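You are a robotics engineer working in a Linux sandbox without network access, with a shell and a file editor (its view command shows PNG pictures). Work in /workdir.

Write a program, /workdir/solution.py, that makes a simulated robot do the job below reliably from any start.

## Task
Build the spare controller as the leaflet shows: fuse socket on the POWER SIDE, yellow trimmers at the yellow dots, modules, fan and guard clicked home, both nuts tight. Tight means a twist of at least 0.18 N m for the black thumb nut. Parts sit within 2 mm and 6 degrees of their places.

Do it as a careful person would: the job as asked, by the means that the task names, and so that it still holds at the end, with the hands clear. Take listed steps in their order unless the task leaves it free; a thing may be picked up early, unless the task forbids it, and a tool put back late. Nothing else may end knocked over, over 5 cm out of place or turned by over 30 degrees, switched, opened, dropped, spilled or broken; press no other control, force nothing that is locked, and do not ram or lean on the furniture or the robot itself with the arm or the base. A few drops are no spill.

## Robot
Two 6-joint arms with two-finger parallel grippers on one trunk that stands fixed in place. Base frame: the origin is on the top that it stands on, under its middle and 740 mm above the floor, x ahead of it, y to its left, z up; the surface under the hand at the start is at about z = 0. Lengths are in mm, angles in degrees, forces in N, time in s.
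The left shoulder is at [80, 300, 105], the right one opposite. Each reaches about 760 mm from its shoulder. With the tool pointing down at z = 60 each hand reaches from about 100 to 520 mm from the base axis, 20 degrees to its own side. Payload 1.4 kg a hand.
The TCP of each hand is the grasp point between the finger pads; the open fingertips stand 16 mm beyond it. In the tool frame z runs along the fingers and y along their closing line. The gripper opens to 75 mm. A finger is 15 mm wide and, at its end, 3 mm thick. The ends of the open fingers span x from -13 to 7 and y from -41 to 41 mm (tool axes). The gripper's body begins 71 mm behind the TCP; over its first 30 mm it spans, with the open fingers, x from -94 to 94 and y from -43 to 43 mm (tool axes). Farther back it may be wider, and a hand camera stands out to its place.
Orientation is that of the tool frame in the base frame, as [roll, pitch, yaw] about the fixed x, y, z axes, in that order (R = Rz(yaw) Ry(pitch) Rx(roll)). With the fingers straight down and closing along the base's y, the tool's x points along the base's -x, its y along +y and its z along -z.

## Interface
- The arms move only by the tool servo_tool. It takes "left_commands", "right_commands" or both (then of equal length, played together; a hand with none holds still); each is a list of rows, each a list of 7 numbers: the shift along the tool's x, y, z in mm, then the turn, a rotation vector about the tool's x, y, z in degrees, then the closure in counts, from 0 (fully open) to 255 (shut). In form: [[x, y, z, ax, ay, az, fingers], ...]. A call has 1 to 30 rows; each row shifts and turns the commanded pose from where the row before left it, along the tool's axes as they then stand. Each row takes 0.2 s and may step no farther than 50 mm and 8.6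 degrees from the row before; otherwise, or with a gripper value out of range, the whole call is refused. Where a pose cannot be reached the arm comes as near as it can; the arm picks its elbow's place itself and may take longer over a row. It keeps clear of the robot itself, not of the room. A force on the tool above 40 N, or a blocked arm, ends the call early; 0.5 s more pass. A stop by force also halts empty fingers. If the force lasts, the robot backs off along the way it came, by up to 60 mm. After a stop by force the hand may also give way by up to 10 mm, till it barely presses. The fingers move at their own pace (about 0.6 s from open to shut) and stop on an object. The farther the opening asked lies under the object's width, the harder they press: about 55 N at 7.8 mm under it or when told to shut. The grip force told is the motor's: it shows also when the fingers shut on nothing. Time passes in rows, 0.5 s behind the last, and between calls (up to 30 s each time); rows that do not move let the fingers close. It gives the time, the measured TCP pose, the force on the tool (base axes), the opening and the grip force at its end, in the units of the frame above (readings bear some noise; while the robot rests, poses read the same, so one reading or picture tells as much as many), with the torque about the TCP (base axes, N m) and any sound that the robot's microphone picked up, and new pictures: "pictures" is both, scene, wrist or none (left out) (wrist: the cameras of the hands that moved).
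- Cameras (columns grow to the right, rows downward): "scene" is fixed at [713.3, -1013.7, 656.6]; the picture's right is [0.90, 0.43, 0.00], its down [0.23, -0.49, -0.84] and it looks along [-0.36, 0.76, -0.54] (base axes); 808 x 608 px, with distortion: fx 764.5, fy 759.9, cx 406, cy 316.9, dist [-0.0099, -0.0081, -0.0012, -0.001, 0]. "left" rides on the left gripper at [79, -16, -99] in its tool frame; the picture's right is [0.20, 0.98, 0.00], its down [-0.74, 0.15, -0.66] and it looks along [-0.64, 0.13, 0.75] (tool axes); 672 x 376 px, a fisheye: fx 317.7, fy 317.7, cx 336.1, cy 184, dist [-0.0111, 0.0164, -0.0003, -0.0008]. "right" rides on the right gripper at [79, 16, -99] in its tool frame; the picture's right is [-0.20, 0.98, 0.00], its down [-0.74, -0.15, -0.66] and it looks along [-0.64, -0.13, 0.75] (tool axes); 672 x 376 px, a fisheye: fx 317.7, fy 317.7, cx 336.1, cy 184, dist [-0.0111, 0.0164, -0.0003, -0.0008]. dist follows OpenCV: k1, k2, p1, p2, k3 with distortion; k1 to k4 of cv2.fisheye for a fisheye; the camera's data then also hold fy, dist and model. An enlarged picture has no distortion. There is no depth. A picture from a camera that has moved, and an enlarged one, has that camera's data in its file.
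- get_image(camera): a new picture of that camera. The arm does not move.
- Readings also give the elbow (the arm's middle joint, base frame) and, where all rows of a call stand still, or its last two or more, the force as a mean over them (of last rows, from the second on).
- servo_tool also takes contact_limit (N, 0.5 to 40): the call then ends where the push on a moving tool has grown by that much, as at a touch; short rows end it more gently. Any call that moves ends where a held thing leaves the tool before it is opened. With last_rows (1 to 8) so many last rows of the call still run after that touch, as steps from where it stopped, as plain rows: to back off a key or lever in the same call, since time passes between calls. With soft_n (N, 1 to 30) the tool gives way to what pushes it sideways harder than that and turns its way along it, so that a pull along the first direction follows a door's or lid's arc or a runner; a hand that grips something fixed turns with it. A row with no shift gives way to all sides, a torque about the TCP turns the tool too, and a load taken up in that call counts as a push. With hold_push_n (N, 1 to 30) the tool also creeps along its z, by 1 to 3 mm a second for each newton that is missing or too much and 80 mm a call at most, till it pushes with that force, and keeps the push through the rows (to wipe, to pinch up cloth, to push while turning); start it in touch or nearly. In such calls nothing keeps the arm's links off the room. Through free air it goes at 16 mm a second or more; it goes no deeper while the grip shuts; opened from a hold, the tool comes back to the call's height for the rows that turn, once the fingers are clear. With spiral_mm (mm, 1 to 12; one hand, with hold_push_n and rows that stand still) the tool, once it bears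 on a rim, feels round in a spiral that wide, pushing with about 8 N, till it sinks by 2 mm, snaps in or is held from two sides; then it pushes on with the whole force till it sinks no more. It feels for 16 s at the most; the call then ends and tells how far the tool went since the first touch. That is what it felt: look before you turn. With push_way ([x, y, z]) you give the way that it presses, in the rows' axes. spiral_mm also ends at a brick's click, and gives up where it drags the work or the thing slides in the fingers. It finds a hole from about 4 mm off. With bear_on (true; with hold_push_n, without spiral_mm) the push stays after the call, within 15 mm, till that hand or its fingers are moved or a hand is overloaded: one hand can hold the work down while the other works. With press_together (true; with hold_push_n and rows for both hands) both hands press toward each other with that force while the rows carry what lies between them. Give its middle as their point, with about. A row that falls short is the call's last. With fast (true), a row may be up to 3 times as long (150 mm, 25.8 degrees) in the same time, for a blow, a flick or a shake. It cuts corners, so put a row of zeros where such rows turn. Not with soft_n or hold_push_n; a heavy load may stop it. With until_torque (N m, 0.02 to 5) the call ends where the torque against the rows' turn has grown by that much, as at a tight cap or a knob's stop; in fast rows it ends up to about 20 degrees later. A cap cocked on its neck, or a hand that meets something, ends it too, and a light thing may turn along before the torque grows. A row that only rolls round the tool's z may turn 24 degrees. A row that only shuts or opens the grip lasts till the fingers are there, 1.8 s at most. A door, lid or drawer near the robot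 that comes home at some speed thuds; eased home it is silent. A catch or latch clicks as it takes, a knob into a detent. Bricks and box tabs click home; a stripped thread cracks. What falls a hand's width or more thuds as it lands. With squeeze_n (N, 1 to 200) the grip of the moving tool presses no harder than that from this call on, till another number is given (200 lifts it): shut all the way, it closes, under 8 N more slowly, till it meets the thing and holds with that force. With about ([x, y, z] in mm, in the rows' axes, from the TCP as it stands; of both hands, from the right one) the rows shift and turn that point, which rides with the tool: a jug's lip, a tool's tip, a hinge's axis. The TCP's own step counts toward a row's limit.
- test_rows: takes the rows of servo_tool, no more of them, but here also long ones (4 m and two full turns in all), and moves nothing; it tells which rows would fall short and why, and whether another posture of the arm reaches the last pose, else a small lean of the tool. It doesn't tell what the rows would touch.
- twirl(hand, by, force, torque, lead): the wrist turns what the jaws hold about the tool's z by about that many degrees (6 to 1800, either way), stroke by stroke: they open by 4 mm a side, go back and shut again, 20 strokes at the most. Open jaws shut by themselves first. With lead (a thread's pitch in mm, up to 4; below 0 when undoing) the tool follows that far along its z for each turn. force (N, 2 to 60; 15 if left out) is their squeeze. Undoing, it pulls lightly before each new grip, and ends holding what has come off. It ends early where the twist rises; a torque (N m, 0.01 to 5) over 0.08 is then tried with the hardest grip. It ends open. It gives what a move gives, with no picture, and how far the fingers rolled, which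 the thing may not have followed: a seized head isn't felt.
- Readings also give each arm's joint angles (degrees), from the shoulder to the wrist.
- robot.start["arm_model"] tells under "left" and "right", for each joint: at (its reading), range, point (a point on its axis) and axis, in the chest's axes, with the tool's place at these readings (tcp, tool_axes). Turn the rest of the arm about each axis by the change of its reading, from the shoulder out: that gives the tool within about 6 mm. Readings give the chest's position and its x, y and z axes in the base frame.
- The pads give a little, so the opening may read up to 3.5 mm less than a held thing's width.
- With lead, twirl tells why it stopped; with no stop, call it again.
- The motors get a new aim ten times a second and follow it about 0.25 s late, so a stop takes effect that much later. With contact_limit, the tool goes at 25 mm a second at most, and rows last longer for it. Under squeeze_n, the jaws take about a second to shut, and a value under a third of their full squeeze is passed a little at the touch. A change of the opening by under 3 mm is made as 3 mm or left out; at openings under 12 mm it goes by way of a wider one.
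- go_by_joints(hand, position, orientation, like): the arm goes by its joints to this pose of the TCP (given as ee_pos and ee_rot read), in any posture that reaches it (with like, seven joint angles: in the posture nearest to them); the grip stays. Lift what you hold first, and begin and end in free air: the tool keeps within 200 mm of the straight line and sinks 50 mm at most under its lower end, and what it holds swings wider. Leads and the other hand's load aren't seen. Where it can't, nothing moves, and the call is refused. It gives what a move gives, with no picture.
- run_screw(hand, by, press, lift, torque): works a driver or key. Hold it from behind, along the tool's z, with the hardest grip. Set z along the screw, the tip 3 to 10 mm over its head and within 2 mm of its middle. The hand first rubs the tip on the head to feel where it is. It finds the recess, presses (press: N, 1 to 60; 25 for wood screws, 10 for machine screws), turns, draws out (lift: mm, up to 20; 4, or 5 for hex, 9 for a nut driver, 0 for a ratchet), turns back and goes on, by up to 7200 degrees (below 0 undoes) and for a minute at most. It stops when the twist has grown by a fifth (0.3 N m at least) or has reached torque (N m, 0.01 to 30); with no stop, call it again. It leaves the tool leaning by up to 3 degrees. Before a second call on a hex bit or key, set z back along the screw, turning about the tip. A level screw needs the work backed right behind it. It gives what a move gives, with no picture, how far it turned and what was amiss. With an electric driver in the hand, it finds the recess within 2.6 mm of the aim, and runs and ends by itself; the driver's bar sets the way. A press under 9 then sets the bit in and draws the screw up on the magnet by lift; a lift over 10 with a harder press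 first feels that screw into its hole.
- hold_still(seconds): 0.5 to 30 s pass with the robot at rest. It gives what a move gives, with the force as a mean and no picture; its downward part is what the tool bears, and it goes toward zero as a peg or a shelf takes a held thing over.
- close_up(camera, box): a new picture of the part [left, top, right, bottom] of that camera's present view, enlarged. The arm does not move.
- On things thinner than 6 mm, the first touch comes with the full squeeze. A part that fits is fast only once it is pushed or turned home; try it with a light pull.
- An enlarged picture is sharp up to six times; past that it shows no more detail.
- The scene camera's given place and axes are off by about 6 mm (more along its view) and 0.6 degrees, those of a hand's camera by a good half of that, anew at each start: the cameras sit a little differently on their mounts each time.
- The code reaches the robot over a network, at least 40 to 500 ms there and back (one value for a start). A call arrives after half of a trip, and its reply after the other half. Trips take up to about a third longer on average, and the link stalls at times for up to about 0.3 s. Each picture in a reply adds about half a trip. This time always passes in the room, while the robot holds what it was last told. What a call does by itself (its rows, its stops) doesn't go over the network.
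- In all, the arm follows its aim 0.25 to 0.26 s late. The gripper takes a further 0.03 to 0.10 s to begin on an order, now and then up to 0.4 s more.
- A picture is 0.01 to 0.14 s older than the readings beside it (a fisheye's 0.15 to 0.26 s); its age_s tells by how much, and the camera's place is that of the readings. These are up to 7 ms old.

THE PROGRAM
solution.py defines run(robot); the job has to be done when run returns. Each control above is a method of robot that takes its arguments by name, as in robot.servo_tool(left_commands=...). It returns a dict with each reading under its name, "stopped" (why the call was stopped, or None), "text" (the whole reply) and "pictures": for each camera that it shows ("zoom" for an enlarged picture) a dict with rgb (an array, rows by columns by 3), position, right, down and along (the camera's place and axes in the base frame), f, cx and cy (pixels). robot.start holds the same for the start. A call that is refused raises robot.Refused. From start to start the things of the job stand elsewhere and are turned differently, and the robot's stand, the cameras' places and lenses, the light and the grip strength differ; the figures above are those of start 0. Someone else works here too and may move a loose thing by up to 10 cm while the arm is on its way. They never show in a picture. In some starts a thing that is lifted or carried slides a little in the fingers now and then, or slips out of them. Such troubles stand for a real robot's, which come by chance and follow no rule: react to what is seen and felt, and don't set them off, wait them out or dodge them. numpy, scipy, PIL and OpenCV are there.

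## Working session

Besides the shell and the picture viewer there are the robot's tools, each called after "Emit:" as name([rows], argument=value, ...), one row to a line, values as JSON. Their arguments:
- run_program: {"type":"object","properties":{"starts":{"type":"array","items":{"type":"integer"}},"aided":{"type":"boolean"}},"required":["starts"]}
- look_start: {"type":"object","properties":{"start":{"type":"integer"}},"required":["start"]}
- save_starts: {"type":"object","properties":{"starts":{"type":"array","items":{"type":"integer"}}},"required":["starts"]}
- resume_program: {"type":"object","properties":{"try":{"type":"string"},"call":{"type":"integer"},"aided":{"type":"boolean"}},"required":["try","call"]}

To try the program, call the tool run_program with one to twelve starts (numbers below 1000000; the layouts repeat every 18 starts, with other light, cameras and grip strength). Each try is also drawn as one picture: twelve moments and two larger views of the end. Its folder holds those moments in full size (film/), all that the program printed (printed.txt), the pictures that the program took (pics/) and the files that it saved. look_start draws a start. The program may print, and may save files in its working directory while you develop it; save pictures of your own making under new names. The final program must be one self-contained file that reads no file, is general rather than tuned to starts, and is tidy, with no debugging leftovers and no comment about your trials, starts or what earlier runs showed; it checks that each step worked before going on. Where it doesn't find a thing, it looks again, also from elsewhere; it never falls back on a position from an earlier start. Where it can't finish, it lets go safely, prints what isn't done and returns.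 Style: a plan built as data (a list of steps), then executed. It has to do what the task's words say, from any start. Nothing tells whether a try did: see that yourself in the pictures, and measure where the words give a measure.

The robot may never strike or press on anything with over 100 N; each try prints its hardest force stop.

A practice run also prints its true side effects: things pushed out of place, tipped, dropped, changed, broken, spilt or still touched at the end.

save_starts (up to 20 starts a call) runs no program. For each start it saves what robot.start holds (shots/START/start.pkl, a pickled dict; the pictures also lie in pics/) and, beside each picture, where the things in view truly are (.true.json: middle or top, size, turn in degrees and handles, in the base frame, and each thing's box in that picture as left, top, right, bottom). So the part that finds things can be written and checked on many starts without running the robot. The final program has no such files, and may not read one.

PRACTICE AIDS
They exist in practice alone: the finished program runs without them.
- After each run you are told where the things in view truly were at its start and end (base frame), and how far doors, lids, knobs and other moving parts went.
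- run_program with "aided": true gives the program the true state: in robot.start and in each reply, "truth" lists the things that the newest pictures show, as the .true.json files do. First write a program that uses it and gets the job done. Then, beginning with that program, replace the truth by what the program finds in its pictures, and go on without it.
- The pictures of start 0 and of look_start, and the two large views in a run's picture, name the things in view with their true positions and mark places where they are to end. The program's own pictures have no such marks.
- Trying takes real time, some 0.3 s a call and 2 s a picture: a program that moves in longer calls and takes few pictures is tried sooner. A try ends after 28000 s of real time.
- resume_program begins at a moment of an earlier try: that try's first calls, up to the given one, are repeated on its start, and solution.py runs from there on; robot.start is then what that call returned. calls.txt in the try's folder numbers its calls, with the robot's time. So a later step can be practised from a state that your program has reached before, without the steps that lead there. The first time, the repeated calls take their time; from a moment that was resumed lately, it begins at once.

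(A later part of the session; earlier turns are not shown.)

```bash
cd /workdir && ls -la . src dev tmp | head -120
```

```text
.:
total 44
drwxr-xr-x  9 agent agent 4096 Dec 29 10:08 .
drwxr-xr-x 22 root  root  4096 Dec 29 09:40 ..
drwxr-xr-x  3 agent agent 4096 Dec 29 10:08 dev
drwxr-xr-x  2 agent agent 4096 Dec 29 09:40 pics
drwxr-xr-x  7 agent agent 4096 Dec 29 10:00 runs
drwxr-xr-x 26 agent agent 4096 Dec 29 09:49 shots
-rw-r--r--  1 agent agent 2521 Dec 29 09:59 solution.py
drwxr-xr-x  2 agent agent 4096 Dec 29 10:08 src
drwxr-xr-x  3 agent agent 4096 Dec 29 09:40 start0
drwxr-xr-x  2 agent agent 4096 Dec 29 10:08 tmp

dev:
total 36
drwxr-xr-x 3 agent agent 4096 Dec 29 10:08 .
drwxr-xr-x 9 agent agent 4096 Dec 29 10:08 ..
drwxr-xr-x 2 agent agent 4096 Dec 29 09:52 __pycache__
-rw-r--r-- 1 agent agent 1630 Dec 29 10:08 fit1.py
-rw-r--r-- 1 agent agent 1744 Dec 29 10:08 lib.py
-rw-r--r-- 1 agent agent 4946 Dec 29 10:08 models.py
-rw-r--r-- 1 agent agent 4818 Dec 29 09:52 xlib.py

src:
total 36
drwxr-xr-x 2 agent agent  4096 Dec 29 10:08 .
drwxr-xr-x 9 agent agent  4096 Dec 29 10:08 ..
-rw-r--r-- 1 agent agent  2140 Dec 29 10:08 a_head.py
-rw-r--r-- 1 agent agent  5699 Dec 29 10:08 b_shape.py
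-rw-r--r-- 1 agent agent 12701 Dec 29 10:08 d_view.py

tmp:
total 19768
drwxr-xr-x 2 agent agent    4096 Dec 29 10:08 .
drwxr-xr-x 9 agent agent    4096 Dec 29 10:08 ..
-rw-r--r-- 1 agent agent 3945412 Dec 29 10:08 a.png
-rw-r--r-- 1 agent agent 3127776 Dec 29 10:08 b.png
-rw-r--r-- 1 agent agent    1693 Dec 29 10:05 c1.py
-rw-r--r-- 1 agent agent   16365 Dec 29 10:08 fit1.pkl
-rw-r--r-- 1 agent agent     895 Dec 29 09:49 kin0.py
-rw-r--r-- 1 agent agent     490 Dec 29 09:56 lv.py
-rw-r--r-- 1 agent agent 4620311 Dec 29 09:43 m0.png
-rw-r--r-- 1 agent agent 4115208 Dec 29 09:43 m1.png
-rw-r--r-- 1 agent agent 4363419 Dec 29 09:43 m2.png
-rw-r--r-- 1 agent agent     444 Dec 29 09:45 mm.py
-rw-r--r-- 1 agent agent     582 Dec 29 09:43 mont.py
-rw-r--r-- 1 agent agent     257 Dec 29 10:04 r2.py
-rw-r--r-- 1 agent agent    2178 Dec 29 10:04 r3.py
-rw-r--r-- 1 agent agent    1526 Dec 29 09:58 rect.py
```

```bash
cd /workdir && cat src/a_head.py src/b_shape.py src/d_view.py
```

```text
"""Builds the spare controller as its leaflet shows.

Every part is found by fitting a model of it to the pictures. A planner chains grasps and
stopovers until a part can be set on its seat from above. Lengths are in mm, angles in degrees.
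"""
import itertools
from dataclasses import dataclass, field

import cv2
import numpy as np
from scipy.spatial.transform import Rotation

# ---------------------------------------------------------------- poses

UP = np.array([0.0, 0.0, 1.0])
inv = np.linalg.inv
norm = np.linalg.norm


def pose(shift=(0, 0, 0), turn=(0, 0, 0)):
    """A 4 x 4 pose from a shift and a rotation vector."""
    matrix = np.eye(4)
    matrix[:3, :3] = cv2.Rodrigues(np.radians(np.asarray(turn, float)))[0]
    matrix[:3, 3] = shift
    return matrix


def spin(x=0, y=0, z=0):
    return pose(turn=(x, y, z))


def moved(frame, shift):
    """The same pose, shifted along the outer axes."""
    return pose(shift) @ frame


def placed(frame, point):
    """The same attitude at another point."""
    return moved(frame, np.asarray(point) - frame[:3, 3])


def turn_of(frame):
    return np.degrees(Rotation.from_matrix(frame[:3, :3]).as_rotvec())


def heading(vector):
    return np.degrees(np.arctan2(vector[1], vector[0]))


def angle_between(a, b):
    return np.degrees(np.arctan2(norm(np.cross(a, b)), np.dot(a, b)))


def carry(frame, points):
    """Points, given in a frame or a stack of frames, in the outer axes."""
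    points = np.asarray(points, float)
    if frame.ndim == 2:
        return points @ frame[:3, :3].T + frame[:3, 3]
    return points @ frame[:, :3, :3].transpose(0, 2, 1) + frame[:, None, :3, 3]


def offset(frame, target):
    """Shift and turn, in the outer axes, that take a frame to a target."""
    return np.r_[target[:3, 3] - frame[:3, 3], turn_of(target @ inv(frame))]


def nudged(frame, step):
    """The inverse of offset."""
    return placed(spin(*step[3:]) @ frame, frame[:3, 3] + step[:3])


def aligning(a, b):
    """The least turn that lays direction a along direction b."""
    axis = np.cross(a, b)
    return spin(*axis / (norm(axis) + 1e-12) * angle_between(a, b))


# ---------------------------------------------------------------- shapes

# Mean and spread of each paint's brightness, redness and blueness, as logs over the bench's.
PAINTS = {
    "bench": ((-0.15, 0.0, 0.0), (0.35, 0.04, 0.04)),
    "wood": ((0.25, -0.06, -0.07), (0.3, 0.04, 0.05)),
    "black": ((-1.0, -0.16, 0.2), (0.35, 0.08, 0.1)),
    "metal": ((0.3, -0.19, 0.24), (0.4, 0.06, 0.07)),
    "white": ((0.4, -0.19, 0.23), (0.3, 0.05, 0.06)),
    "blue": ((0.05, -0.62, 0.47), (0.35, 0.1, 0.08)),
    "board": ((-0.35, -0.65, 0.0), (0.3, 0.15, 0.1)),
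    "green": ((-0.1, -0.85, -0.2), (0.35, 0.15, 0.12)),
    "red": ((-0.35, 0.8, 0.15), (0.3, 0.25, 0.1)),
    "purple": ((-0.3, 0.15, 0.85), (0.4, 0.14, 0.2)),
    "navy": ((-0.3, -0.7, 0.9), (0.4, 0.2, 0.2)),
    "yellow": ((-0.2, -0.03, -0.8), (0.4, 0.08, 0.22)),
    "any": ((0.0, 0.0, 0.0), (1.0, 0.6, 0.6)),
}
PAINT = {name: number for number, name in enumerate(PAINTS)}
ANY = PAINT["any"]


@dataclass
class Solid:
    """A convex body between two outlines, each counter-clockwise as seen from the top."""
    foot: np.ndarray
    top: np.ndarray
    paint: str
    rounding: float = 0.0


def prism(outline, z, paint, rounding=0.0):
    foot, top = (np.c_[outline, np.full(len(outline), height)] for height in z)
    return Solid(foot, top, paint, rounding)


def span(half, middle=0.0):
    return middle - half, middle + half


def box(x, y, z, paint, rounding=0.0):
    return prism([(x[0], y[0]), (x[1], y[0]), (x[1], y[1]), (x[0], y[1])], z, paint, rounding)


def rod(x, y, radius, z, paint, sides=12, start=0.0):
    angles = np.radians(start + np.arange(sides) * 360 / sides)
    return prism(np.c_[x + radius * np.cos(angles), y + radius * np.sin(angles)], z, paint)


def dot(x, y, radius, z, paint, sides=12):
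    """A round mark or hole in a face at height z."""
    return rod(x, y, radius, (z - 0.05, z + 0.02), paint, sides)


def walls(x, y, thick, z, paint):
    return [box(x, (y[0], y[0] + thick), z, paint), box(x, (y[1] - thick, y[1]), z, paint),
            box((x[0], x[0] + thick), y, z, paint), box((x[1] - thick, x[1]), y, z, paint)]


class Shape:
    """Painted convex solids, with their faces as planes and their edges as segments."""

    def __init__(self, solids):
        self.solids = solids
        normals, points, paints, first, edges, sides, rounding = [], [], [], [], [], [], []
        for solid in solids:
            count, start = len(solid.foot), len(normals)
            first.append(start)
            for i in range(count):
                j = (i + 1) % count
                normals.append(np.cross(solid.top[j] - solid.foot[i], solid.top[i] - solid.foot[j]))
                points.append((solid.top[i] + solid.top[j] + solid.foot[i] + solid.foot[j]) / 4)
                edges += [(solid.foot[i], solid.foot[j]), (solid.top[i], solid.top[j]),
                          (solid.foot[j], solid.top[j])]
                sides += [(start + i, start + count), (start + i, start + count + 1),
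                          (start + i, start + j)]
            for ring, sign in ((solid.foot, -1), (solid.top, 1)):
                normals.append(sign * np.cross(ring, np.roll(ring, -1, 0)).sum(0))
                points.append(ring.mean(0))
            paints += [PAINT[solid.paint]] * (count + 2)
            rounding += [solid.rounding] * 3 * count
        self.normals = np.array(normals) / norm(normals, axis=1)[:, None]
        self.levels = (self.normals * points).sum(1)
        self.paints, self.first = np.array(paints), np.array(first + [len(normals)])
        self.edges, self.sides, self.rounding = np.array(edges), np.array(sides), np.array(rounding)
        corners = [np.r_[solid.foot, solid.top] for solid in solids]
        self.bounds = np.array([(points.min(0), points.max(0)) for points in corners])
        self.corners = np.concatenate(corners)
        self.middle = (self.corners.min(0) + self.corners.max(0)) / 2
        self.radius = norm(self.corners - self.middle, axis=1).max()

    def cast(self, eye, rays):
        """For unit rays from the eye: how far each goes, and the face that it meets (or -1)."""
        depth, face = np.full(len(rays), np.inf), np.full(len(rays), -1)
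        middles = self.bounds.mean(1) - eye
        reach = (middles ** 2).sum(1) - (np.ptp(self.bounds, axis=1) ** 2).sum(1) / 4
        near = (middles @ rays.T) ** 2 >= reach[:, None]
        gaps = self.levels - self.normals @ eye
        for start, end, aimed in zip(self.first, self.first[1:], near):
            aimed = np.flatnonzero(aimed)
            slope = rays[aimed] @ self.normals[start:end].T + 1e-12
            cut = gaps[start:end] / slope
            entries = np.where(slope < 0, cut, -np.inf)
            entry = entries.max(1)
            hit = (entry < np.where(slope > 0, cut, np.inf).min(1)) & (entry > 0)
            hit &= entry < depth[aimed]
            depth[aimed[hit]], face[aimed[hit]] = entry[hit], start + entries[hit].argmax(1)
        return depth, face

    def edge_points(self, edge, share, eye):
        """Points along edges, where their rounding shows them to the eye."""
        start, end = self.edges[edge, 0], self.edges[edge, 1]
        points = start + (end - start) * share[:, None]
        normals = self.normals[self.sides[edge]]
        outward = normals.sum(1)
        across = np.cross(end - start, points - eye)
        across *= np.sign((across * outward).sum(1))[:, None]
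        facing = (normals * (eye - points)[:, None]).sum(2) > 0
        shown = np.where(facing.all(1)[:, None], outward, across)
        shown /= norm(shown, axis=1)[:, None] + 1e-9
        return points + self.rounding[edge, None] * (shown - outward)


# ---------------------------------------------------------------- pictures

def tones(rgb):
    """Log brightness, redness and blueness."""
    logs = np.log(np.asarray(rgb, np.float32) + 10)
    return np.stack([logs.mean(-1), logs[..., 0] - logs[..., 1], logs[..., 2] - logs[..., 1]], -1)


def bench_tone(rgb):
    """The bench is the one large brown thing in view; all paints are judged against it."""
    tone = tones(rgb[::4, ::4]).reshape(-1, 3)
    brown = (abs(tone[:, 1] - 0.23) < 0.13) & (abs(tone[:, 2] + 0.3) < 0.15)
    return np.median(tone[brown], 0) if brown.mean() > 0.05 else None


def likeness(tone, paint):
    """From 0 to 1, how well tones go with a paint, or each with its own paint."""
    mean, spread = np.moveaxis(np.array(list(PAINTS.values()), np.float32)[paint], -2, 0)
    return (1 + (((tone - mean) / spread) ** 2).sum(-1) / 6) ** -3


def camera_pose(picture):
    frame = pose(picture["position"])
    frame[:3, :3] = Rotation.from_matrix(
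        np.c_[picture["right"], picture["down"], picture["along"]]).as_matrix()
    return frame


def lookup(image, pixels):
    """Interpolated values of an image at an array of pixel places."""
    flat = np.float32(pixels).reshape(len(pixels), -1, 2)
    values = cv2.remap(image, flat, None, cv2.INTER_LINEAR, borderMode=cv2.BORDER_REPLICATE)
    return values.reshape(pixels.shape[:-1] + image.shape[2:])


@dataclass
class Fit:
    """A shape's pose in a view, with the shares of its edges and paints that bear it out."""
    pose: np.ndarray
    edges: float = 0.0
    paints: float = 0.0
    shown: float = 0.0
    spread: np.ndarray = None

    @property
    def score(self):
        return self.edges * self.paints


class View:
    """An enlarged picture, free of distortion, and the pose of its camera."""

    def __init__(self, picture, camera, white, blockers=()):
        self.rgb = np.float32(picture["rgb"])
        self.focal, self.centre = picture["f"], np.array([picture["cx"], picture["cy"]]) - 0.5
        self.size = np.array(self.rgb.shape[1::-1])
        self.camera, self.white, self.blockers = camera, np.float32(white), list(blockers)
        self.blurs = {}

    @property
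    def eye(self):
        return self.camera[:3, 3]

    def blurred(self, width):
        width = round(float(width), 1)
        if width not in self.blurs:
            self.blurs[width] = cv2.GaussianBlur(self.rgb, (0, 0), width)
        return self.blurs[width]

    def tones_at(self, pixels, blur=0.8):
        return tones(lookup(self.blurred(blur), pixels)) - self.white

    def project(self, points):
        seen = carry(inv(self.camera), points)
        return self.centre + self.focal * seen[..., :2] / np.maximum(seen[..., 2:], 1)

    def rays(self, pixels):
        rays = np.c_[(pixels - self.centre) / self.focal, np.ones(len(pixels))]
        return rays / norm(rays, axis=1)[:, None] @ self.camera[:3, :3].T

    def on_level(self, pixels, height):
        rays = self.rays(np.atleast_2d(pixels))
        return self.eye + rays * ((height - self.eye[2]) / np.minimum(rays[:, 2:], -1e-3))

    def scale(self, point):
        """Pixels to a millimetre at a point."""
        return self.focal / max(carry(inv(self.camera), point)[2], 1)

    def inside(self, pixels, margin=0):
        return ((pixels >= margin) & (pixels <= self.size - 1 - margin)).all(-1)

    def cast(self, shape, frame, pixels):
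        return shape.cast(carry(inv(frame), self.eye), self.rays(pixels) @ frame[:3, :3])

    def hidden(self, pixels, depth):
        """Where a known thing stands nearer than these depths."""
        covered = np.zeros(len(pixels), bool)
        for shape, frame in self.blockers:
            covered |= self.cast(shape, frame, pixels)[0] < depth
        return covered

    def outline(self, shape, frame, samples):
        """Samples of the edges that show: edge, share along it, normal, and the paint each side."""
        eye = carry(inv(frame), self.eye)
        normals = shape.normals[shape.sides]
        facing = (normals * (eye - shape.edges[:, :1])).sum(2) > 0
        sharp = (normals[:, 0] * normals[:, 1]).sum(1) < 0.6
        ends = self.project(carry(frame, shape.edges.reshape(-1, 3))).reshape(-1, 2, 2)
        lengths = norm(ends[:, 1] - ends[:, 0], axis=1)
        lengths *= (facing[:, 0] != facing[:, 1]) | (facing.all(1) & sharp)
        lengths = np.where(lengths > 1.5, np.minimum(lengths, self.size.max()), 0)
        marks = np.arange(0.5, samples) * lengths.sum() / samples
        edge = np.minimum(np.searchsorted(lengths.cumsum(), marks), len(lengths) - 1)
        share = 1 - (lengths.cumsum()[edge] - marks) / (lengths[edge] + 1e-9)
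        share = np.clip(share, 0.06, 0.94)
        points = shape.edges[edge, 0] + share[:, None] * np.diff(shape.edges[edge], axis=1)[:, 0]
        pixels, depth = self.project(carry(frame, points)), norm(points - eye, axis=1)
        along = (ends[edge, 1] - ends[edge, 0]) / (lengths[edge, None] + 1e-9)
        across = along[:, ::-1] * (1, -1)
        depths, faces = zip(*(self.cast(shape, frame, pixels + side * across) for side in (-0.3, 0.3)))
        slack = 0.25 + 2.5 / self.scale(carry(frame, shape.middle))
        shows = abs(np.minimum(*depths) - depth) < slack
        beside = [self.cast(shape, frame, pixels + side * across) for side in (-2.0, 2.0)]
        paints = np.array([np.where(face < 0, ANY, shape.paints[face]) for _, face in beside]).T
        bend = (shape.normals[faces[0]] * shape.normals[faces[1]]).sum(1)
        step = abs(np.minimum(depths[0], 1e5) - np.minimum(depths[1], 1e5))
        shows &= (paints[:, 0] != paints[:, 1]) | (bend < 0.6) | (step > 2 * slack)
        clear = shows & self.inside(pixels, 3)
        for side in (-3.0, 3.0):
            clear[clear] = ~self.hidden((pixels + side * across)[clear], depth[clear])
        return edge[clear], share[clear], across[clear], paints[clear], clear.sum() / max(shows.sum(), 1)

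    def find_edges(self, pixels, across, paints, reach):
        """Along each normal: how far off the likeliest edge lies, and how much it counts."""
        stride = max(1.0, round(reach / 8))
        steps = np.arange(-np.ceil(reach / stride) - 3, np.ceil(reach / stride) + 4) * stride
        lines = pixels[:, None] + steps[:, None] * across[:, None]
        along = 1.5 * stride * across[:, None, ::-1] * (1, -1)
        image = self.blurred(0.7 * stride)
        colours = sum(lookup(image, lines + side * along) for side in (-1, 0, 1)) / 3
        slope = norm(colours[:, 2:] - colours[:, :-2], axis=2) / (colours[:, 1:-1].mean(2) + 40)
        strength = slope[:, 2:-2]
        peak = (strength >= slope[:, 1:-3]) & (strength > slope[:, 3:-1]) & (strength > 0.03)
        tone = tones(colours) - self.white
        merit = peak * strength / (strength + 0.12) * np.exp(-0.7 * (steps[3:-3] / reach) ** 2)
        differ = paints[:, :1] != paints[:, 1:]
        for side, (own, far) in enumerate(((tone[:, 1:-5], tone[:, 5:-1]), (tone[:, 5:-1], tone[:, 1:-5]))):
            paint = paints[:, side, None]
            good, other = likeness(own, paint) ** 0.5, likeness(far, paint) ** 0.5
            merit *= np.where(paint == ANY, 1, (0.15 + good) * (1 - 0.7 * differ * other))
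        rows, best = np.arange(len(pixels)), merit.argmax(1)
        before, at, after = (slope[rows, best + k] for k in (1, 2, 3))
        fine = np.clip(0.5 * (before - after) / np.minimum(before - 2 * at + after, -1e-6), -0.5, 0.5)
        weight = (merit[rows, best] > 0) * at / (at + 0.12) * np.where(differ[:, 0], 1.0, 0.35)
        return steps[3 + best] + fine * stride, weight

    def refine(self, shape, guess, spread, reach, samples=900):
        """Fits the shape's edges, within reach (mm) of a guess with this spread (mm, degrees)."""
        pivot = pose(shape.middle)
        prior = np.diag(1 / np.repeat(spread, 6 // len(spread)) ** 2)
        frame, hessian = guess, prior
        reach = float(np.clip(reach * self.scale(carry(guess, shape.middle)), 3, 48))
        for reach in [reach] + [r for r in (32, 16, 8, 4) if r < reach] + [3, 3]:
            edge, share, across, paints, shown = self.outline(shape, frame, samples)
            if len(edge) < 15:
                return Fit(guess)
            points = shape.edge_points(edge, share, carry(inv(frame), self.eye))
            pixels = self.project(carry(frame, points))
            gap, weight = self.find_edges(pixels, across, paints, reach)
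            found = pixels + gap[:, None] * across
            planes = np.cross(self.rays(found), self.rays(found + across[:, ::-1] * (1, -1)))
            planes /= norm(planes, axis=1)[:, None]
            for tolerance in np.array([0.6, 0.35, 0.25, 0.25]) * reach:
                world = carry(frame, points)
                levers = planes * (self.focal / carry(inv(self.camera), world)[:, 2:])
                miss = ((world - self.eye) * levers).sum(1)
                rates = np.c_[levers, np.radians(np.cross(world - carry(frame, shape.middle), levers))]
                trust = weight / (1 + (miss / tolerance) ** 2) ** 2 * 60 / len(edge) / tolerance ** 2
                hessian = rates.T * trust @ rates + prior
                pull = prior @ offset(frame @ pivot, guess @ pivot) - rates.T @ (trust * miss)
                frame = nudged(frame @ pivot, np.linalg.solve(hessian, pull)) @ inv(pivot)
        worth = np.where(paints[:, 0] != paints[:, 1], 1.0, 0.2)
        allowed = max(1.2, 0.25 * self.scale(carry(frame, shape.middle)))
        edges = np.average((abs(miss) < allowed) * np.minimum(weight / worth / 0.45, 1), weights=worth)
        return Fit(frame, edges, self.agreement(shape, frame), shown, inv(hessian))

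    def agreement(self, shape, frame):
        """How well the shape's paints show where this pose puts them."""
        corners = self.project(carry(frame, shape.corners))
        low, high = np.clip([corners.min(0), corners.max(0)], 0, self.size - 1)
        pixels = np.stack(np.meshgrid(*np.linspace(low, high, 44).T), -1).reshape(-1, 2)
        depth, face = self.cast(shape, frame, pixels)
        shows = (face >= 0) & (shape.paints[face] != ANY)
        shows[shows] = ~self.hidden(pixels[shows], depth[shows])
        if shows.sum() < 10:
            return 0.0
        paints = shape.paints[face[shows]]
        good = np.minimum(2 * likeness(self.tones_at(pixels[shows]), paints) ** 0.5, 1)
        return np.average(good, weights=np.bincount(paints)[paints] ** -0.5)

    def search(self, shape, guesses, reach, keep=3, cells=26):
        """Slides the shape's painted image over the picture; gives the best of the shifted guesses."""
        middle = carry(guesses[0], shape.middle)
        cell = 2 * shape.radius * self.scale(middle) / cells
        half, slide = cells // 2 + 3, int(np.ceil(reach * self.scale(middle) / cell))
        steps = np.arange(-half - slide, half + slide + 1) * cell
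        field_ = self.project(middle) + np.stack(np.meshgrid(steps, steps), -1)
        tone = self.tones_at(field_, max(0.5, 0.25 * cell))
        flat = field_.reshape(-1, 2)
        known = self.inside(flat) & ~self.hidden(flat, norm(middle - self.eye) - shape.radius / 3)
        known = known.reshape(tone.shape[:2])
        paints = np.setdiff1d(shape.paints, ANY)
        maps = {paint: np.float32(known * (np.minimum(1.6 * likeness(tone, paint) ** 0.5, 1) - 0.4))
                for paint in paints}
        own = np.max([maps[paint] for paint in paints], 0)
        window = field_[slide:len(steps) - slide, slide:len(steps) - slide] - self.project(middle)
        results = []
        for guess in guesses:
            anchor = carry(guess, shape.middle)
            face = self.cast(shape, guess, window.reshape(-1, 2) + self.project(anchor))[1]
            drawn = np.where(face < 0, -1, shape.paints[face]).reshape(window.shape[:2])
            halo = np.float32(cv2.dilate(np.uint8(drawn >= 0), np.ones((5, 5))) & (drawn < 0))
            score = -0.4 * cv2.matchTemplate(own, halo / max(halo.sum(), 1), cv2.TM_CCORR)
            areas = {paint: (drawn == paint).sum() for paint in paints}
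            total = sum(area ** 0.5 for area in areas.values())
            for paint, area in areas.items():
                if area:
                    mask = np.float32((drawn == paint) / area ** 0.5 / total)
                    score += cv2.matchTemplate(maps[paint], mask, cv2.TM_CCORR)
            row, column = np.unravel_index(score.argmax(), score.shape)
            spot = self.on_level(field_[row + half, column + half], anchor[2])[0]
            results.append((score[row, column], moved(guess, spot - anchor)))
        return sorted(results, key=lambda result: -result[0])[:keep]
```

```bash
cd /workdir && cat dev/lib.py dev/models.py dev/fit1.py dev/xlib.py
```

```text
"""loads the source pieces into one namespace"""
import glob,os
def source(upto='z'):
    return ''.join(open(f).read() for f in sorted(glob.glob('/workdir/src/*.py')) if os.path.basename(f)[0]<=upto)
exec(compile(source(os.environ.get('UPTO','z')),'solution_src','exec'))
import pickle,sys,time,json
np.set_printoptions(precision=2,suppress=True,linewidth=200)
def draw(v,items,sc=1.0,txt=''):
    im=cv2.resize(np.uint8(v.rgb[...,::-1]),None,fx=sc,fy=sc,interpolation=cv2.INTER_AREA if sc<1 else cv2.INTER_CUBIC)
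    for shape,T,col in items:
        e,s,a,p,_=v.outline(shape,T,2500)
        if len(e)==0: continue
        px=(v.project(carry(T,shape.edge_points(e,s,carry(inv(T),v.eye))))+.5)*sc-.5
        for u,w in np.round(px).astype(int):
            if 0<=w<im.shape[0] and 0<=u<im.shape[1]: im[w,u]=col
    for k,t in enumerate(txt.split('\n')): cv2.putText(im,t,(3,13+14*k),0,.45,(255,255,255),1)
    return im
def mont(ims, cols, out='/workdir/tmp/a.png'):
    h=max(i.shape[0] for i in ims); w=max(i.shape[1] for i in ims)
    M=np.zeros(((len(ims)+cols-1)//cols*h,cols*w,3),np.uint8)
    for k,i in enumerate(ims):
        r,c=divmod(k,cols); M[r*h:r*h+i.shape[0],c*w:c*w+i.shape[1]]=i
    cv2.imwrite(out,M)
def readT(r,h):
    T=pose(r[h+'_ee_pos']); T[:3,:3]=Rotation.from_euler('xyz',r[h+'_ee_rot'],degrees=True).as_matrix(); return T
def whites(start):
    d=pickle.load(open(f'/workdir/shots/{start}/start.pkl','rb'))
    return {c:bench_tone(p['rgb']) for c,p in d['pictures'].items()}
def truth(start):
    seen={}
    for c in ['scene','left','right']:
        for t in json.load(open(f'/workdir/shots/{start%18}/pics/000_{c}.true.json'))['things']: seen[(t['name'],tuple(t['centre']))]=t
    return list(seen.values())
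from lib import *
def base(p): return Shape([box(span(83),span(53),(0,p['floor']),'blue'),*walls(span(83),span(53),p['wall'],(0,p['rim']),'blue'),
    box(span(p['lug']),span(p['lugw']),(0,p['lugh']),'blue'),
    *[rod(x*p['px'],y*p['py'],p['pr'],(3,p['ph']),'blue') for x in(-1,0,1) for y in(-1,1)],
    *[rod(x*p['bx'],0,p['br'],(3,p['bh']),'metal') for x in(-1,1)],
    *[rod(x*p['sx'],0,p['sr'],(3,55),'any',8) for x in(-1,1)],*[rod(x*p['sx'],0,p['sr'],(55,p['sh']),'metal',8) for x in(-1,1)]])
P={}
P['base']=dict(floor=3,wall=3,rim=16,lug=105,lugw=12,lugh=3,px=70,py=40,pr=5,ph=9,bx=95,br=4.5,bh=5,sx=68,sr=2.5,sh=66)
def board(p):
    t=p['t']; z=(t,p['sh']); w=p['w']
    S=[box(span(78),span(48),(0,t),'board')]
    for k in range(-2,3): S+=walls(span(p['dx'],k*p['pitch']),span(p['dy'],p['y']),w,z,'black')+[dot(k*p['pitch'],p['doty'],p['dotr'],t,'yellow')]
    S+=walls(span(p['rx'],p['rX']),span(p['ry'],p['rY']),w,z,'black')+walls(span(p['tx'],p['tX']),span(p['ty'],p['tY']),w,z,'green')+walls(span(p['fx'],p['fX']),span(p['fy'],p['fY']),w,z,'black')
    S+=[dot(x*p['hx'],0,p['hr'],t,'any') for x in(-1,1)]
    S+=[box(span(p['cx'],p['cX']),span(p['cx'],p['cY']),(t,p['ch']),'black')]
    for x in (p['k1'],p['k2']): S+=[rod(x,p['kY'],p['kr'],(t,p['kh']),'black'),dot(x,p['kY'],p['kr2'],p['kh'],'white')]
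    S+=[box(span(p['sx']),span(p['sy'],p['sY']),(t,p['sb']),'metal')]+[box(span(p['ft'],x),span(p['sy'],p['sY']),(t,p['top']),'metal') for x in np.linspace(-1,1,7)*(p['sx']-p['ft'])]
    return Shape(S)
P['board']=dict(t=1.6,sh=7.6,w=2.4,dx=8.7,dy=11.2,pitch=26,y=26.8,doty=10.8,dotr=2.6,rx=12,rX=45.5,ry=8.5,rY=-32.5,tx=13,tX=0,ty=6,tY=-35.5,fx=10.8,fX=-45.8,fy=4.5,fY=-33.5,hx=68,hr=3.25,cx=7,cX=38,cY=-8,ch=3,k1=-34,k2=-46,kY=-8,kr=4,kh=11,kr2=3.4,sx=15,sy=7,sY=-8,sb=4,ft=.6,top=20)
def hood(p): return Shape([box(span(83),span(53),(0,p['h']),'blue'),*walls(span(p['c'],p['cx']),span(p['c'],p['cy']),p['w'],(p['h'],p['top']),'blue'),dot(0,0,p['r'],p['h'],'any',24),*[dot(x*p['hx'],0,p['hr'],p['h'],'any') for x in(-1,1)]])
P['hood']=dict(h=35,c=28.4,cx=0,cy=0,w=3,top=45,r=22,hx=68,hr=3.5)
def driver(p): return Shape([box(span(p['px']),span(p['py']),(0,p['ph']),'black',p['pr']),box(span(8),span(11),(p['ph'],p['b']),'purple',.3),
    box(span(p['hx']),(p['h0'],p['h1']),(p['b'],p['top']),'metal',.3),box(span(p['tx']),(p['t0'],p['t1']),(p['b'],p['th']),'yellow',.5)])
P['driver']=dict(px=6,py=8.5,ph=10,pr=.5,b=11.6,hx=7,h0=-3.5,h1=10,top=24,tx=4,t0=-10,t1=-5.5,th=15.5)
def fuse(p): return Shape([box(span(p['px']),span(p['py']),(0,p['ph']),'red',p['r']),box(span(9.5),span(p['y']),(p['ph'],p['top']),'red',p['r'])])
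P['fuse']=dict(px=8.5,py=2.5,ph=8,y=3.5,top=21,r=.5)
def term(p): return Shape([box(span(p['px']),span(p['py']),(0,p['ph']),'green',p['r']),box(span(11),span(p['y']),(p['ph'],p['top']),'green',p['r']),*[rod(k*p['s'],0,p['sr'],(p['top'],p['sh']),'metal',8) for k in(-1.5,-.5,.5,1.5)]])
P['term']=dict(px=10.5,py=4.5,ph=8,y=6.5,top=21,r=.5,s=5,sr=1.8,sh=21.8)
def radio(p): return Shape([box(span(p['px']),span(p['py']),(0,p['ph']),'black',.5),box(span(12.5),span(p['y']),(p['ph'],p['b']),'navy',.3),box((p['c0'],p['c1']),span(p['cy']),(p['b'],p['top']),'metal',.5)])
P['radio']=dict(px=9.5,py=6,ph=10,y=8,b=11.6,c0=-9,c1=9,cy=6.5,top=20)
def fan(p):
    c=25-p['c']
    return Shape([prism([(-c,-25),(c,-25),(25,-c),(25,c),(c,25),(-c,25),(-25,c),(-25,-c)],(0,p['h']),'black'),dot(0,0,p['r'],p['h'],'white',16)])
P['fan']=dict(c=2.5,h=20,r=8.5)
def guard(p):
    S=walls(span(28),span(28),p['w'],(0,p['h']),'white')
    S+=[box(span(28),span(28),(p['h']-p['t'],p['h']),'white')]
    S+=[box(span(p['g'],x*p['s']),span(p['g'],y*p['s']),(p['h']-.05,p['h']+.02),'any') for x in(-1.5,-.5,.5,1.5) for y in(-1.5,-.5,.5,1.5)]
    return Shape(S)
P['guard']=dict(w=2.7,h=10,t=3,g=4.2,s=10.8)
def nut(p):
    return Shape([rod(0,0,p['r'],(0,p['h']),'black',8),rod(0,0,p['hex'],(p['h']-.05,p['h']+.02),'metal',6),dot(0,0,p['hole'],p['h']+.02,'black')])
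P['nut']=dict(r=13.5,h=15,hex=4.6,hole=2.5)
F=dict(base=base,board=board,hood=hood,driver=driver,fuse=fuse,term=term,radio=radio,fan=fan,guard=guard,nut=nut)
RESTS={k:[np.eye(4)] for k in F}
RESTS['driver']=[spin(y=94),spin(y=-94)]
for k in('fuse','term','radio'): RESTS[k]=[spin(x=90)]
def guesses(shape,rests,P,n=24,z=0):
    out=[]
    for r in rests:
        for a in np.arange(n)*360/n:
            T=spin(z=a)@r; m=carry(T,shape.middle); out.append(moved(T,(P[0]-m[0],P[1]-m[1],z-carry(T,shape.corners)[:,2].min())))
    return out
def blockers(l):
    if l['cam']=='scene': return []
    T=readT(l['r'],l['cam']); w=l['r'][l['cam']+'_gripper_width']/2
    def ring(x0,x1,y0,y1,z): return np.array([(x0,y0,z),(x1,y0,z),(x1,y1,z),(x0,y1,z)],float)
    S=[Solid(ring(-95,12,w-4,w+34,-66),ring(-10,12,w-4,w+8,20),'black'),Solid(ring(-95,12,-w-34,-w+4,-66),ring(-10,12,-w-8,-w+4,20),'black'),box((-95,12),(-70,70),(-90,-55),'black')]
    return [(Shape(S),T)]
from models import *
NAME={'circuit board':'board','blue hood':'hood','motor driver':'driver','red fuse':'fuse','terminal block':'term','radio module':'radio','black fan':'fan','white fan guard':'guard','black thumb nut':'nut','base':'base'}
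out=[];ims={}
for run,st in (('006_start14',14),('007_start11',11)):
    L=pickle.load(open(f'/workdir/runs/{run}/log.pkl','rb')); W=whites(st)
    for i,l in enumerate(L):
        k=NAME.get(l['tag'])
        if k is None or k=='radio': continue
        v=View(l['pic'],camera_pose(l['pic']),W[l['cam']],blockers(l)); S=F[k](P[k])
        c=v.on_level(v.size/2,8)[0]
        if k=='base': c={14:(396,-245),11:(290,49)}[st]
        else: c=min((t['centre'] for t in truth(st) if t['name']==l['tag']),key=lambda q:norm(q-c))
        t0=time.time()
        G=v.search(S,guesses(S,RESTS[k],c),20,keep=3,cells=26 if S.radius<50 else 44); t1=time.time()
        fits=[v.refine(S,g,(10,10,8,4,4,10),S.radius*.12) for s,g in G]; t2=time.time()
        b=max(fits,key=lambda f:f.score)
        b=v.refine(S,b.pose,(10,10,8,4,4,10),1)
        print(st,i,k,np.array([s for s,g in G]),np.array([f.score for f in fits]),'%.2f %.2f %.2f'%(b.edges,b.paints,b.shown),carry(b.pose,S.middle),'%.2f %.2f'%(t1-t0,t2-t1))
        out.append((run,st,i,k,b.pose,b.score))
        ims.setdefault(k,[]).append(draw(v,[(S,b.pose,(0,255,255))],.45,f'{st} {i} {b.edges:.2f} {b.paints:.2f}'))
pickle.dump(out,open('/workdir/tmp/fit1.pkl','wb'))
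mont(ims['base'][::3]+ims['board']+ims['hood'],6,'/workdir/tmp/a.png')
mont(sum([ims[k] for k in ('driver','fuse','term','fan','guard','nut')],[]),6,'/workdir/tmp/b.png')
"""exploration helpers (development only)"""
import numpy as np, cv2, pickle, time
from scipy.spatial.transform import Rotation as Ro
np.set_printoptions(precision=2,suppress=True,linewidth=200)
def rot(v): return Ro.from_rotvec(np.radians(v)).as_matrix()
def pose(p=(0,0,0),R=None):
    T=np.eye(4); T[:3,3]=p
    if R is not None: T[:3,:3]=R
    return T
inv=np.linalg.inv
def rv(R): return np.degrees(Ro.from_matrix(R[:3,:3]).as_rotvec())
SIDE={'left':1,'right':-1}
DOWN=np.diag([-1.,1,-1])
LO=np.array([-148,-88,2,-88,-88,-118.]); HI=np.array([173,118,175,88,88,118.])
def frames(hand,q):
    """q: yaw(ccw), shoulder, elbow, pitch, side, roll"""
    T=pose((60,300*SIDE[hand],0),rot((0,0,q[0]))); F=[T]
    T=T@pose((20,0,105),rot((0,q[1],0))); F.append(T)
    T=T@pose((0,0,264),rot((0,q[2],0))); F.append(T)
    T=T@pose((-60,0,245),rot((0,q[3],0))); F.append(T)
    T=T@pose((0,0,74),rot((q[4],0,0))); F.append(T)
    T=T@pose((0,0,0),rot((0,0,q[5]))); F.append(T)
    F.append(T@pose((44,0,166.3)))
    return F
def fk(hand,q): return frames(hand,q)[-1]
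def toq(hand,j):
    s=-SIDE[hand]
    return np.array([s*j[0],j[1],j[3],j[4],s*(j[5]-90),s*j[6]])
def ik(hand,T):
    W=T[:3,3]-T[:3,:3]@(44,0,166.3)-(60,300*SIDE[hand],105)
    a=np.degrees(np.arctan2(W[1],W[0])); R=rot((0,0,-a))@T[:3,:3]; z=R[:,2]
    side=-np.degrees(np.arcsin(z[1])); pitch=np.degrees(np.arctan2(z[0],z[2]))%360
    r=np.hypot(W[0],W[1])-20-74*np.sin(np.radians(pitch)); h=W[2]-74*np.cos(np.radians(pitch))
    L2=np.hypot(60,245); c=(r*r+h*h-264**2-L2**2)/(2*264*L2)
    if abs(c)>1: return None
    e=np.arccos(c); sh=np.degrees(np.arctan2(r,h)-np.arctan2(L2*np.sin(e),264+L2*c))
    el=np.degrees(e+np.arctan2(60,245))
    M=(rot((0,pitch,0))@rot((side,0,0))).T@R
    q=np.array([a,sh,el,pitch-sh-el,side,np.degrees(np.arctan2(M[1,0],M[0,0]))])
    return q
def ok(q,m=2): return q is not None and (q>LO+m).all() and (q<HI-m).all() and abs(q[0])<145
def read(r,hand): return pose(r[hand+'_ee_pos'],Ro.from_euler('xyz',r[hand+'_ee_rot'],degrees=True).as_matrix())
def camT(p): 
    R=np.c_[p['right'],p['down'],p['along']]; u,_,v=np.linalg.svd(R); return pose(p['position'],u@v)
class X:
    def __init__(s,robot):
        s.robot=robot; s.r=robot.start; s.grip={'left':0,'right':0}; s.n=0
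        s.cmd={h:read(s.r,h) for h in SIDE}
        s.mount={h:inv(read(s.r,h))@camT(s.r['pictures'][h]) for h in SIDE if h in s.r['pictures']}
        s.lens={h:p for h,p in s.r['pictures'].items()}
        s.log=[]
    def T(s,h): return read(s.r,h)
    def q(s,h): return toq(h,s.r[h+'_joint angles'])
    def rows(s,h,Ts,**k):
        rows=[];C=s.cmd[h]
        for T in Ts:
            D=inv(C)@T; n=int(max(np.linalg.norm(D[:3,3])/45,np.linalg.norm(rv(D))/8))+1
            for i in range(n):
                N=pose(C[:3,3]+(T[:3,3]-C[:3,3])/(n-i),C[:3,:3]@rot(rv(inv(C)@T)/(n-i)))
                D=inv(C)@N; rows.append([*map(float,D[:3,3]),*map(float,rv(D)),s.grip[h]]); C=N
        for i in range(0,len(rows),30):
            s.r=s.robot.servo_tool(**{h+'_commands':rows[i:i+30]},**k)
            if s.r['stopped']:
                print('STOP',s.r['stopped']); s.cmd[h]=s.T(h); return False
        s.cmd[h]=C; return True
    def sync(s,h):
        T=s.T(h); s.r=s.robot.go_by_joints(hand=h,position=T[:3,3].tolist(),orientation=list(s.r[h+'_ee_rot'])); s.cmd[h]=T
    def jmove(s,h,T,zmin=0):
        q0=ik(h,s.cmd[h]); q1=ik(h,T); n=int(np.abs(q1-q0).max()/6)+1
        Ts=[fk(h,q0+(q1-q0)*i/n) for i in range(1,n+1)]
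        return s.rows(h,Ts)
    def hand(s,h,g,**k):
        s.grip[h]=g; s.r=s.robot.servo_tool(**{h+'_commands':[[0,0,0,0,0,0,g]]},**k)
    def pix(s,cam,P):
        L=s.lens[cam]; C=camT(L) if cam=='scene' else s.T(cam)@s.mount[cam]
        x=(inv(C)@np.r_[P,1])[:3]
        if cam=='scene': return np.array([L['cx']+L['f']*x[0]/x[2],L['cy']+L['fy']*x[1]/x[2]]),x[2]/L['f']
        r=np.hypot(x[0],x[1]); t=np.arctan2(r,x[2]); d=L['dist']; td=t*(1+d[0]*t**2+d[1]*t**4+d[2]*t**6+d[3]*t**8)
        return np.array([L['cx']+L['f']*td*x[0]/r,L['cy']+L['f']*td*x[1]/r]),np.linalg.norm(x)/L['f']
    def zoom(s,cam,P,rad,tag=''):
        c,mm=s.pix(cam,P); r=rad/mm; H,W=s.lens[cam]['rgb'].shape[:2]
        box=[max(0,c[0]-r),max(0,c[1]-r),min(W,c[0]+r),min(H,c[1]+r)]
        try: z=s.robot.close_up(camera=cam,box=[int(b) for b in box])
        except s.robot.Refused as e: print('refused',e); return None
        p=z['pictures']['zoom']
        s.log.append(dict(tag=tag,cam=cam,pic=p,r={k:v for k,v in s.r.items() if k not in('pictures','text')},cmd=dict(s.cmd)))
        return p
    def save(s): pickle.dump(s.log,open('log.pkl','wb'))
def tool(yaw,tilt=0,side=0): 
    """yaw 0: tool x towards -x; tilt>0: pointing outward (camera low)"""
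    return rot((0,0,yaw))@rot((0,-tilt,0))@rot((side,0,0))@DOWN
```

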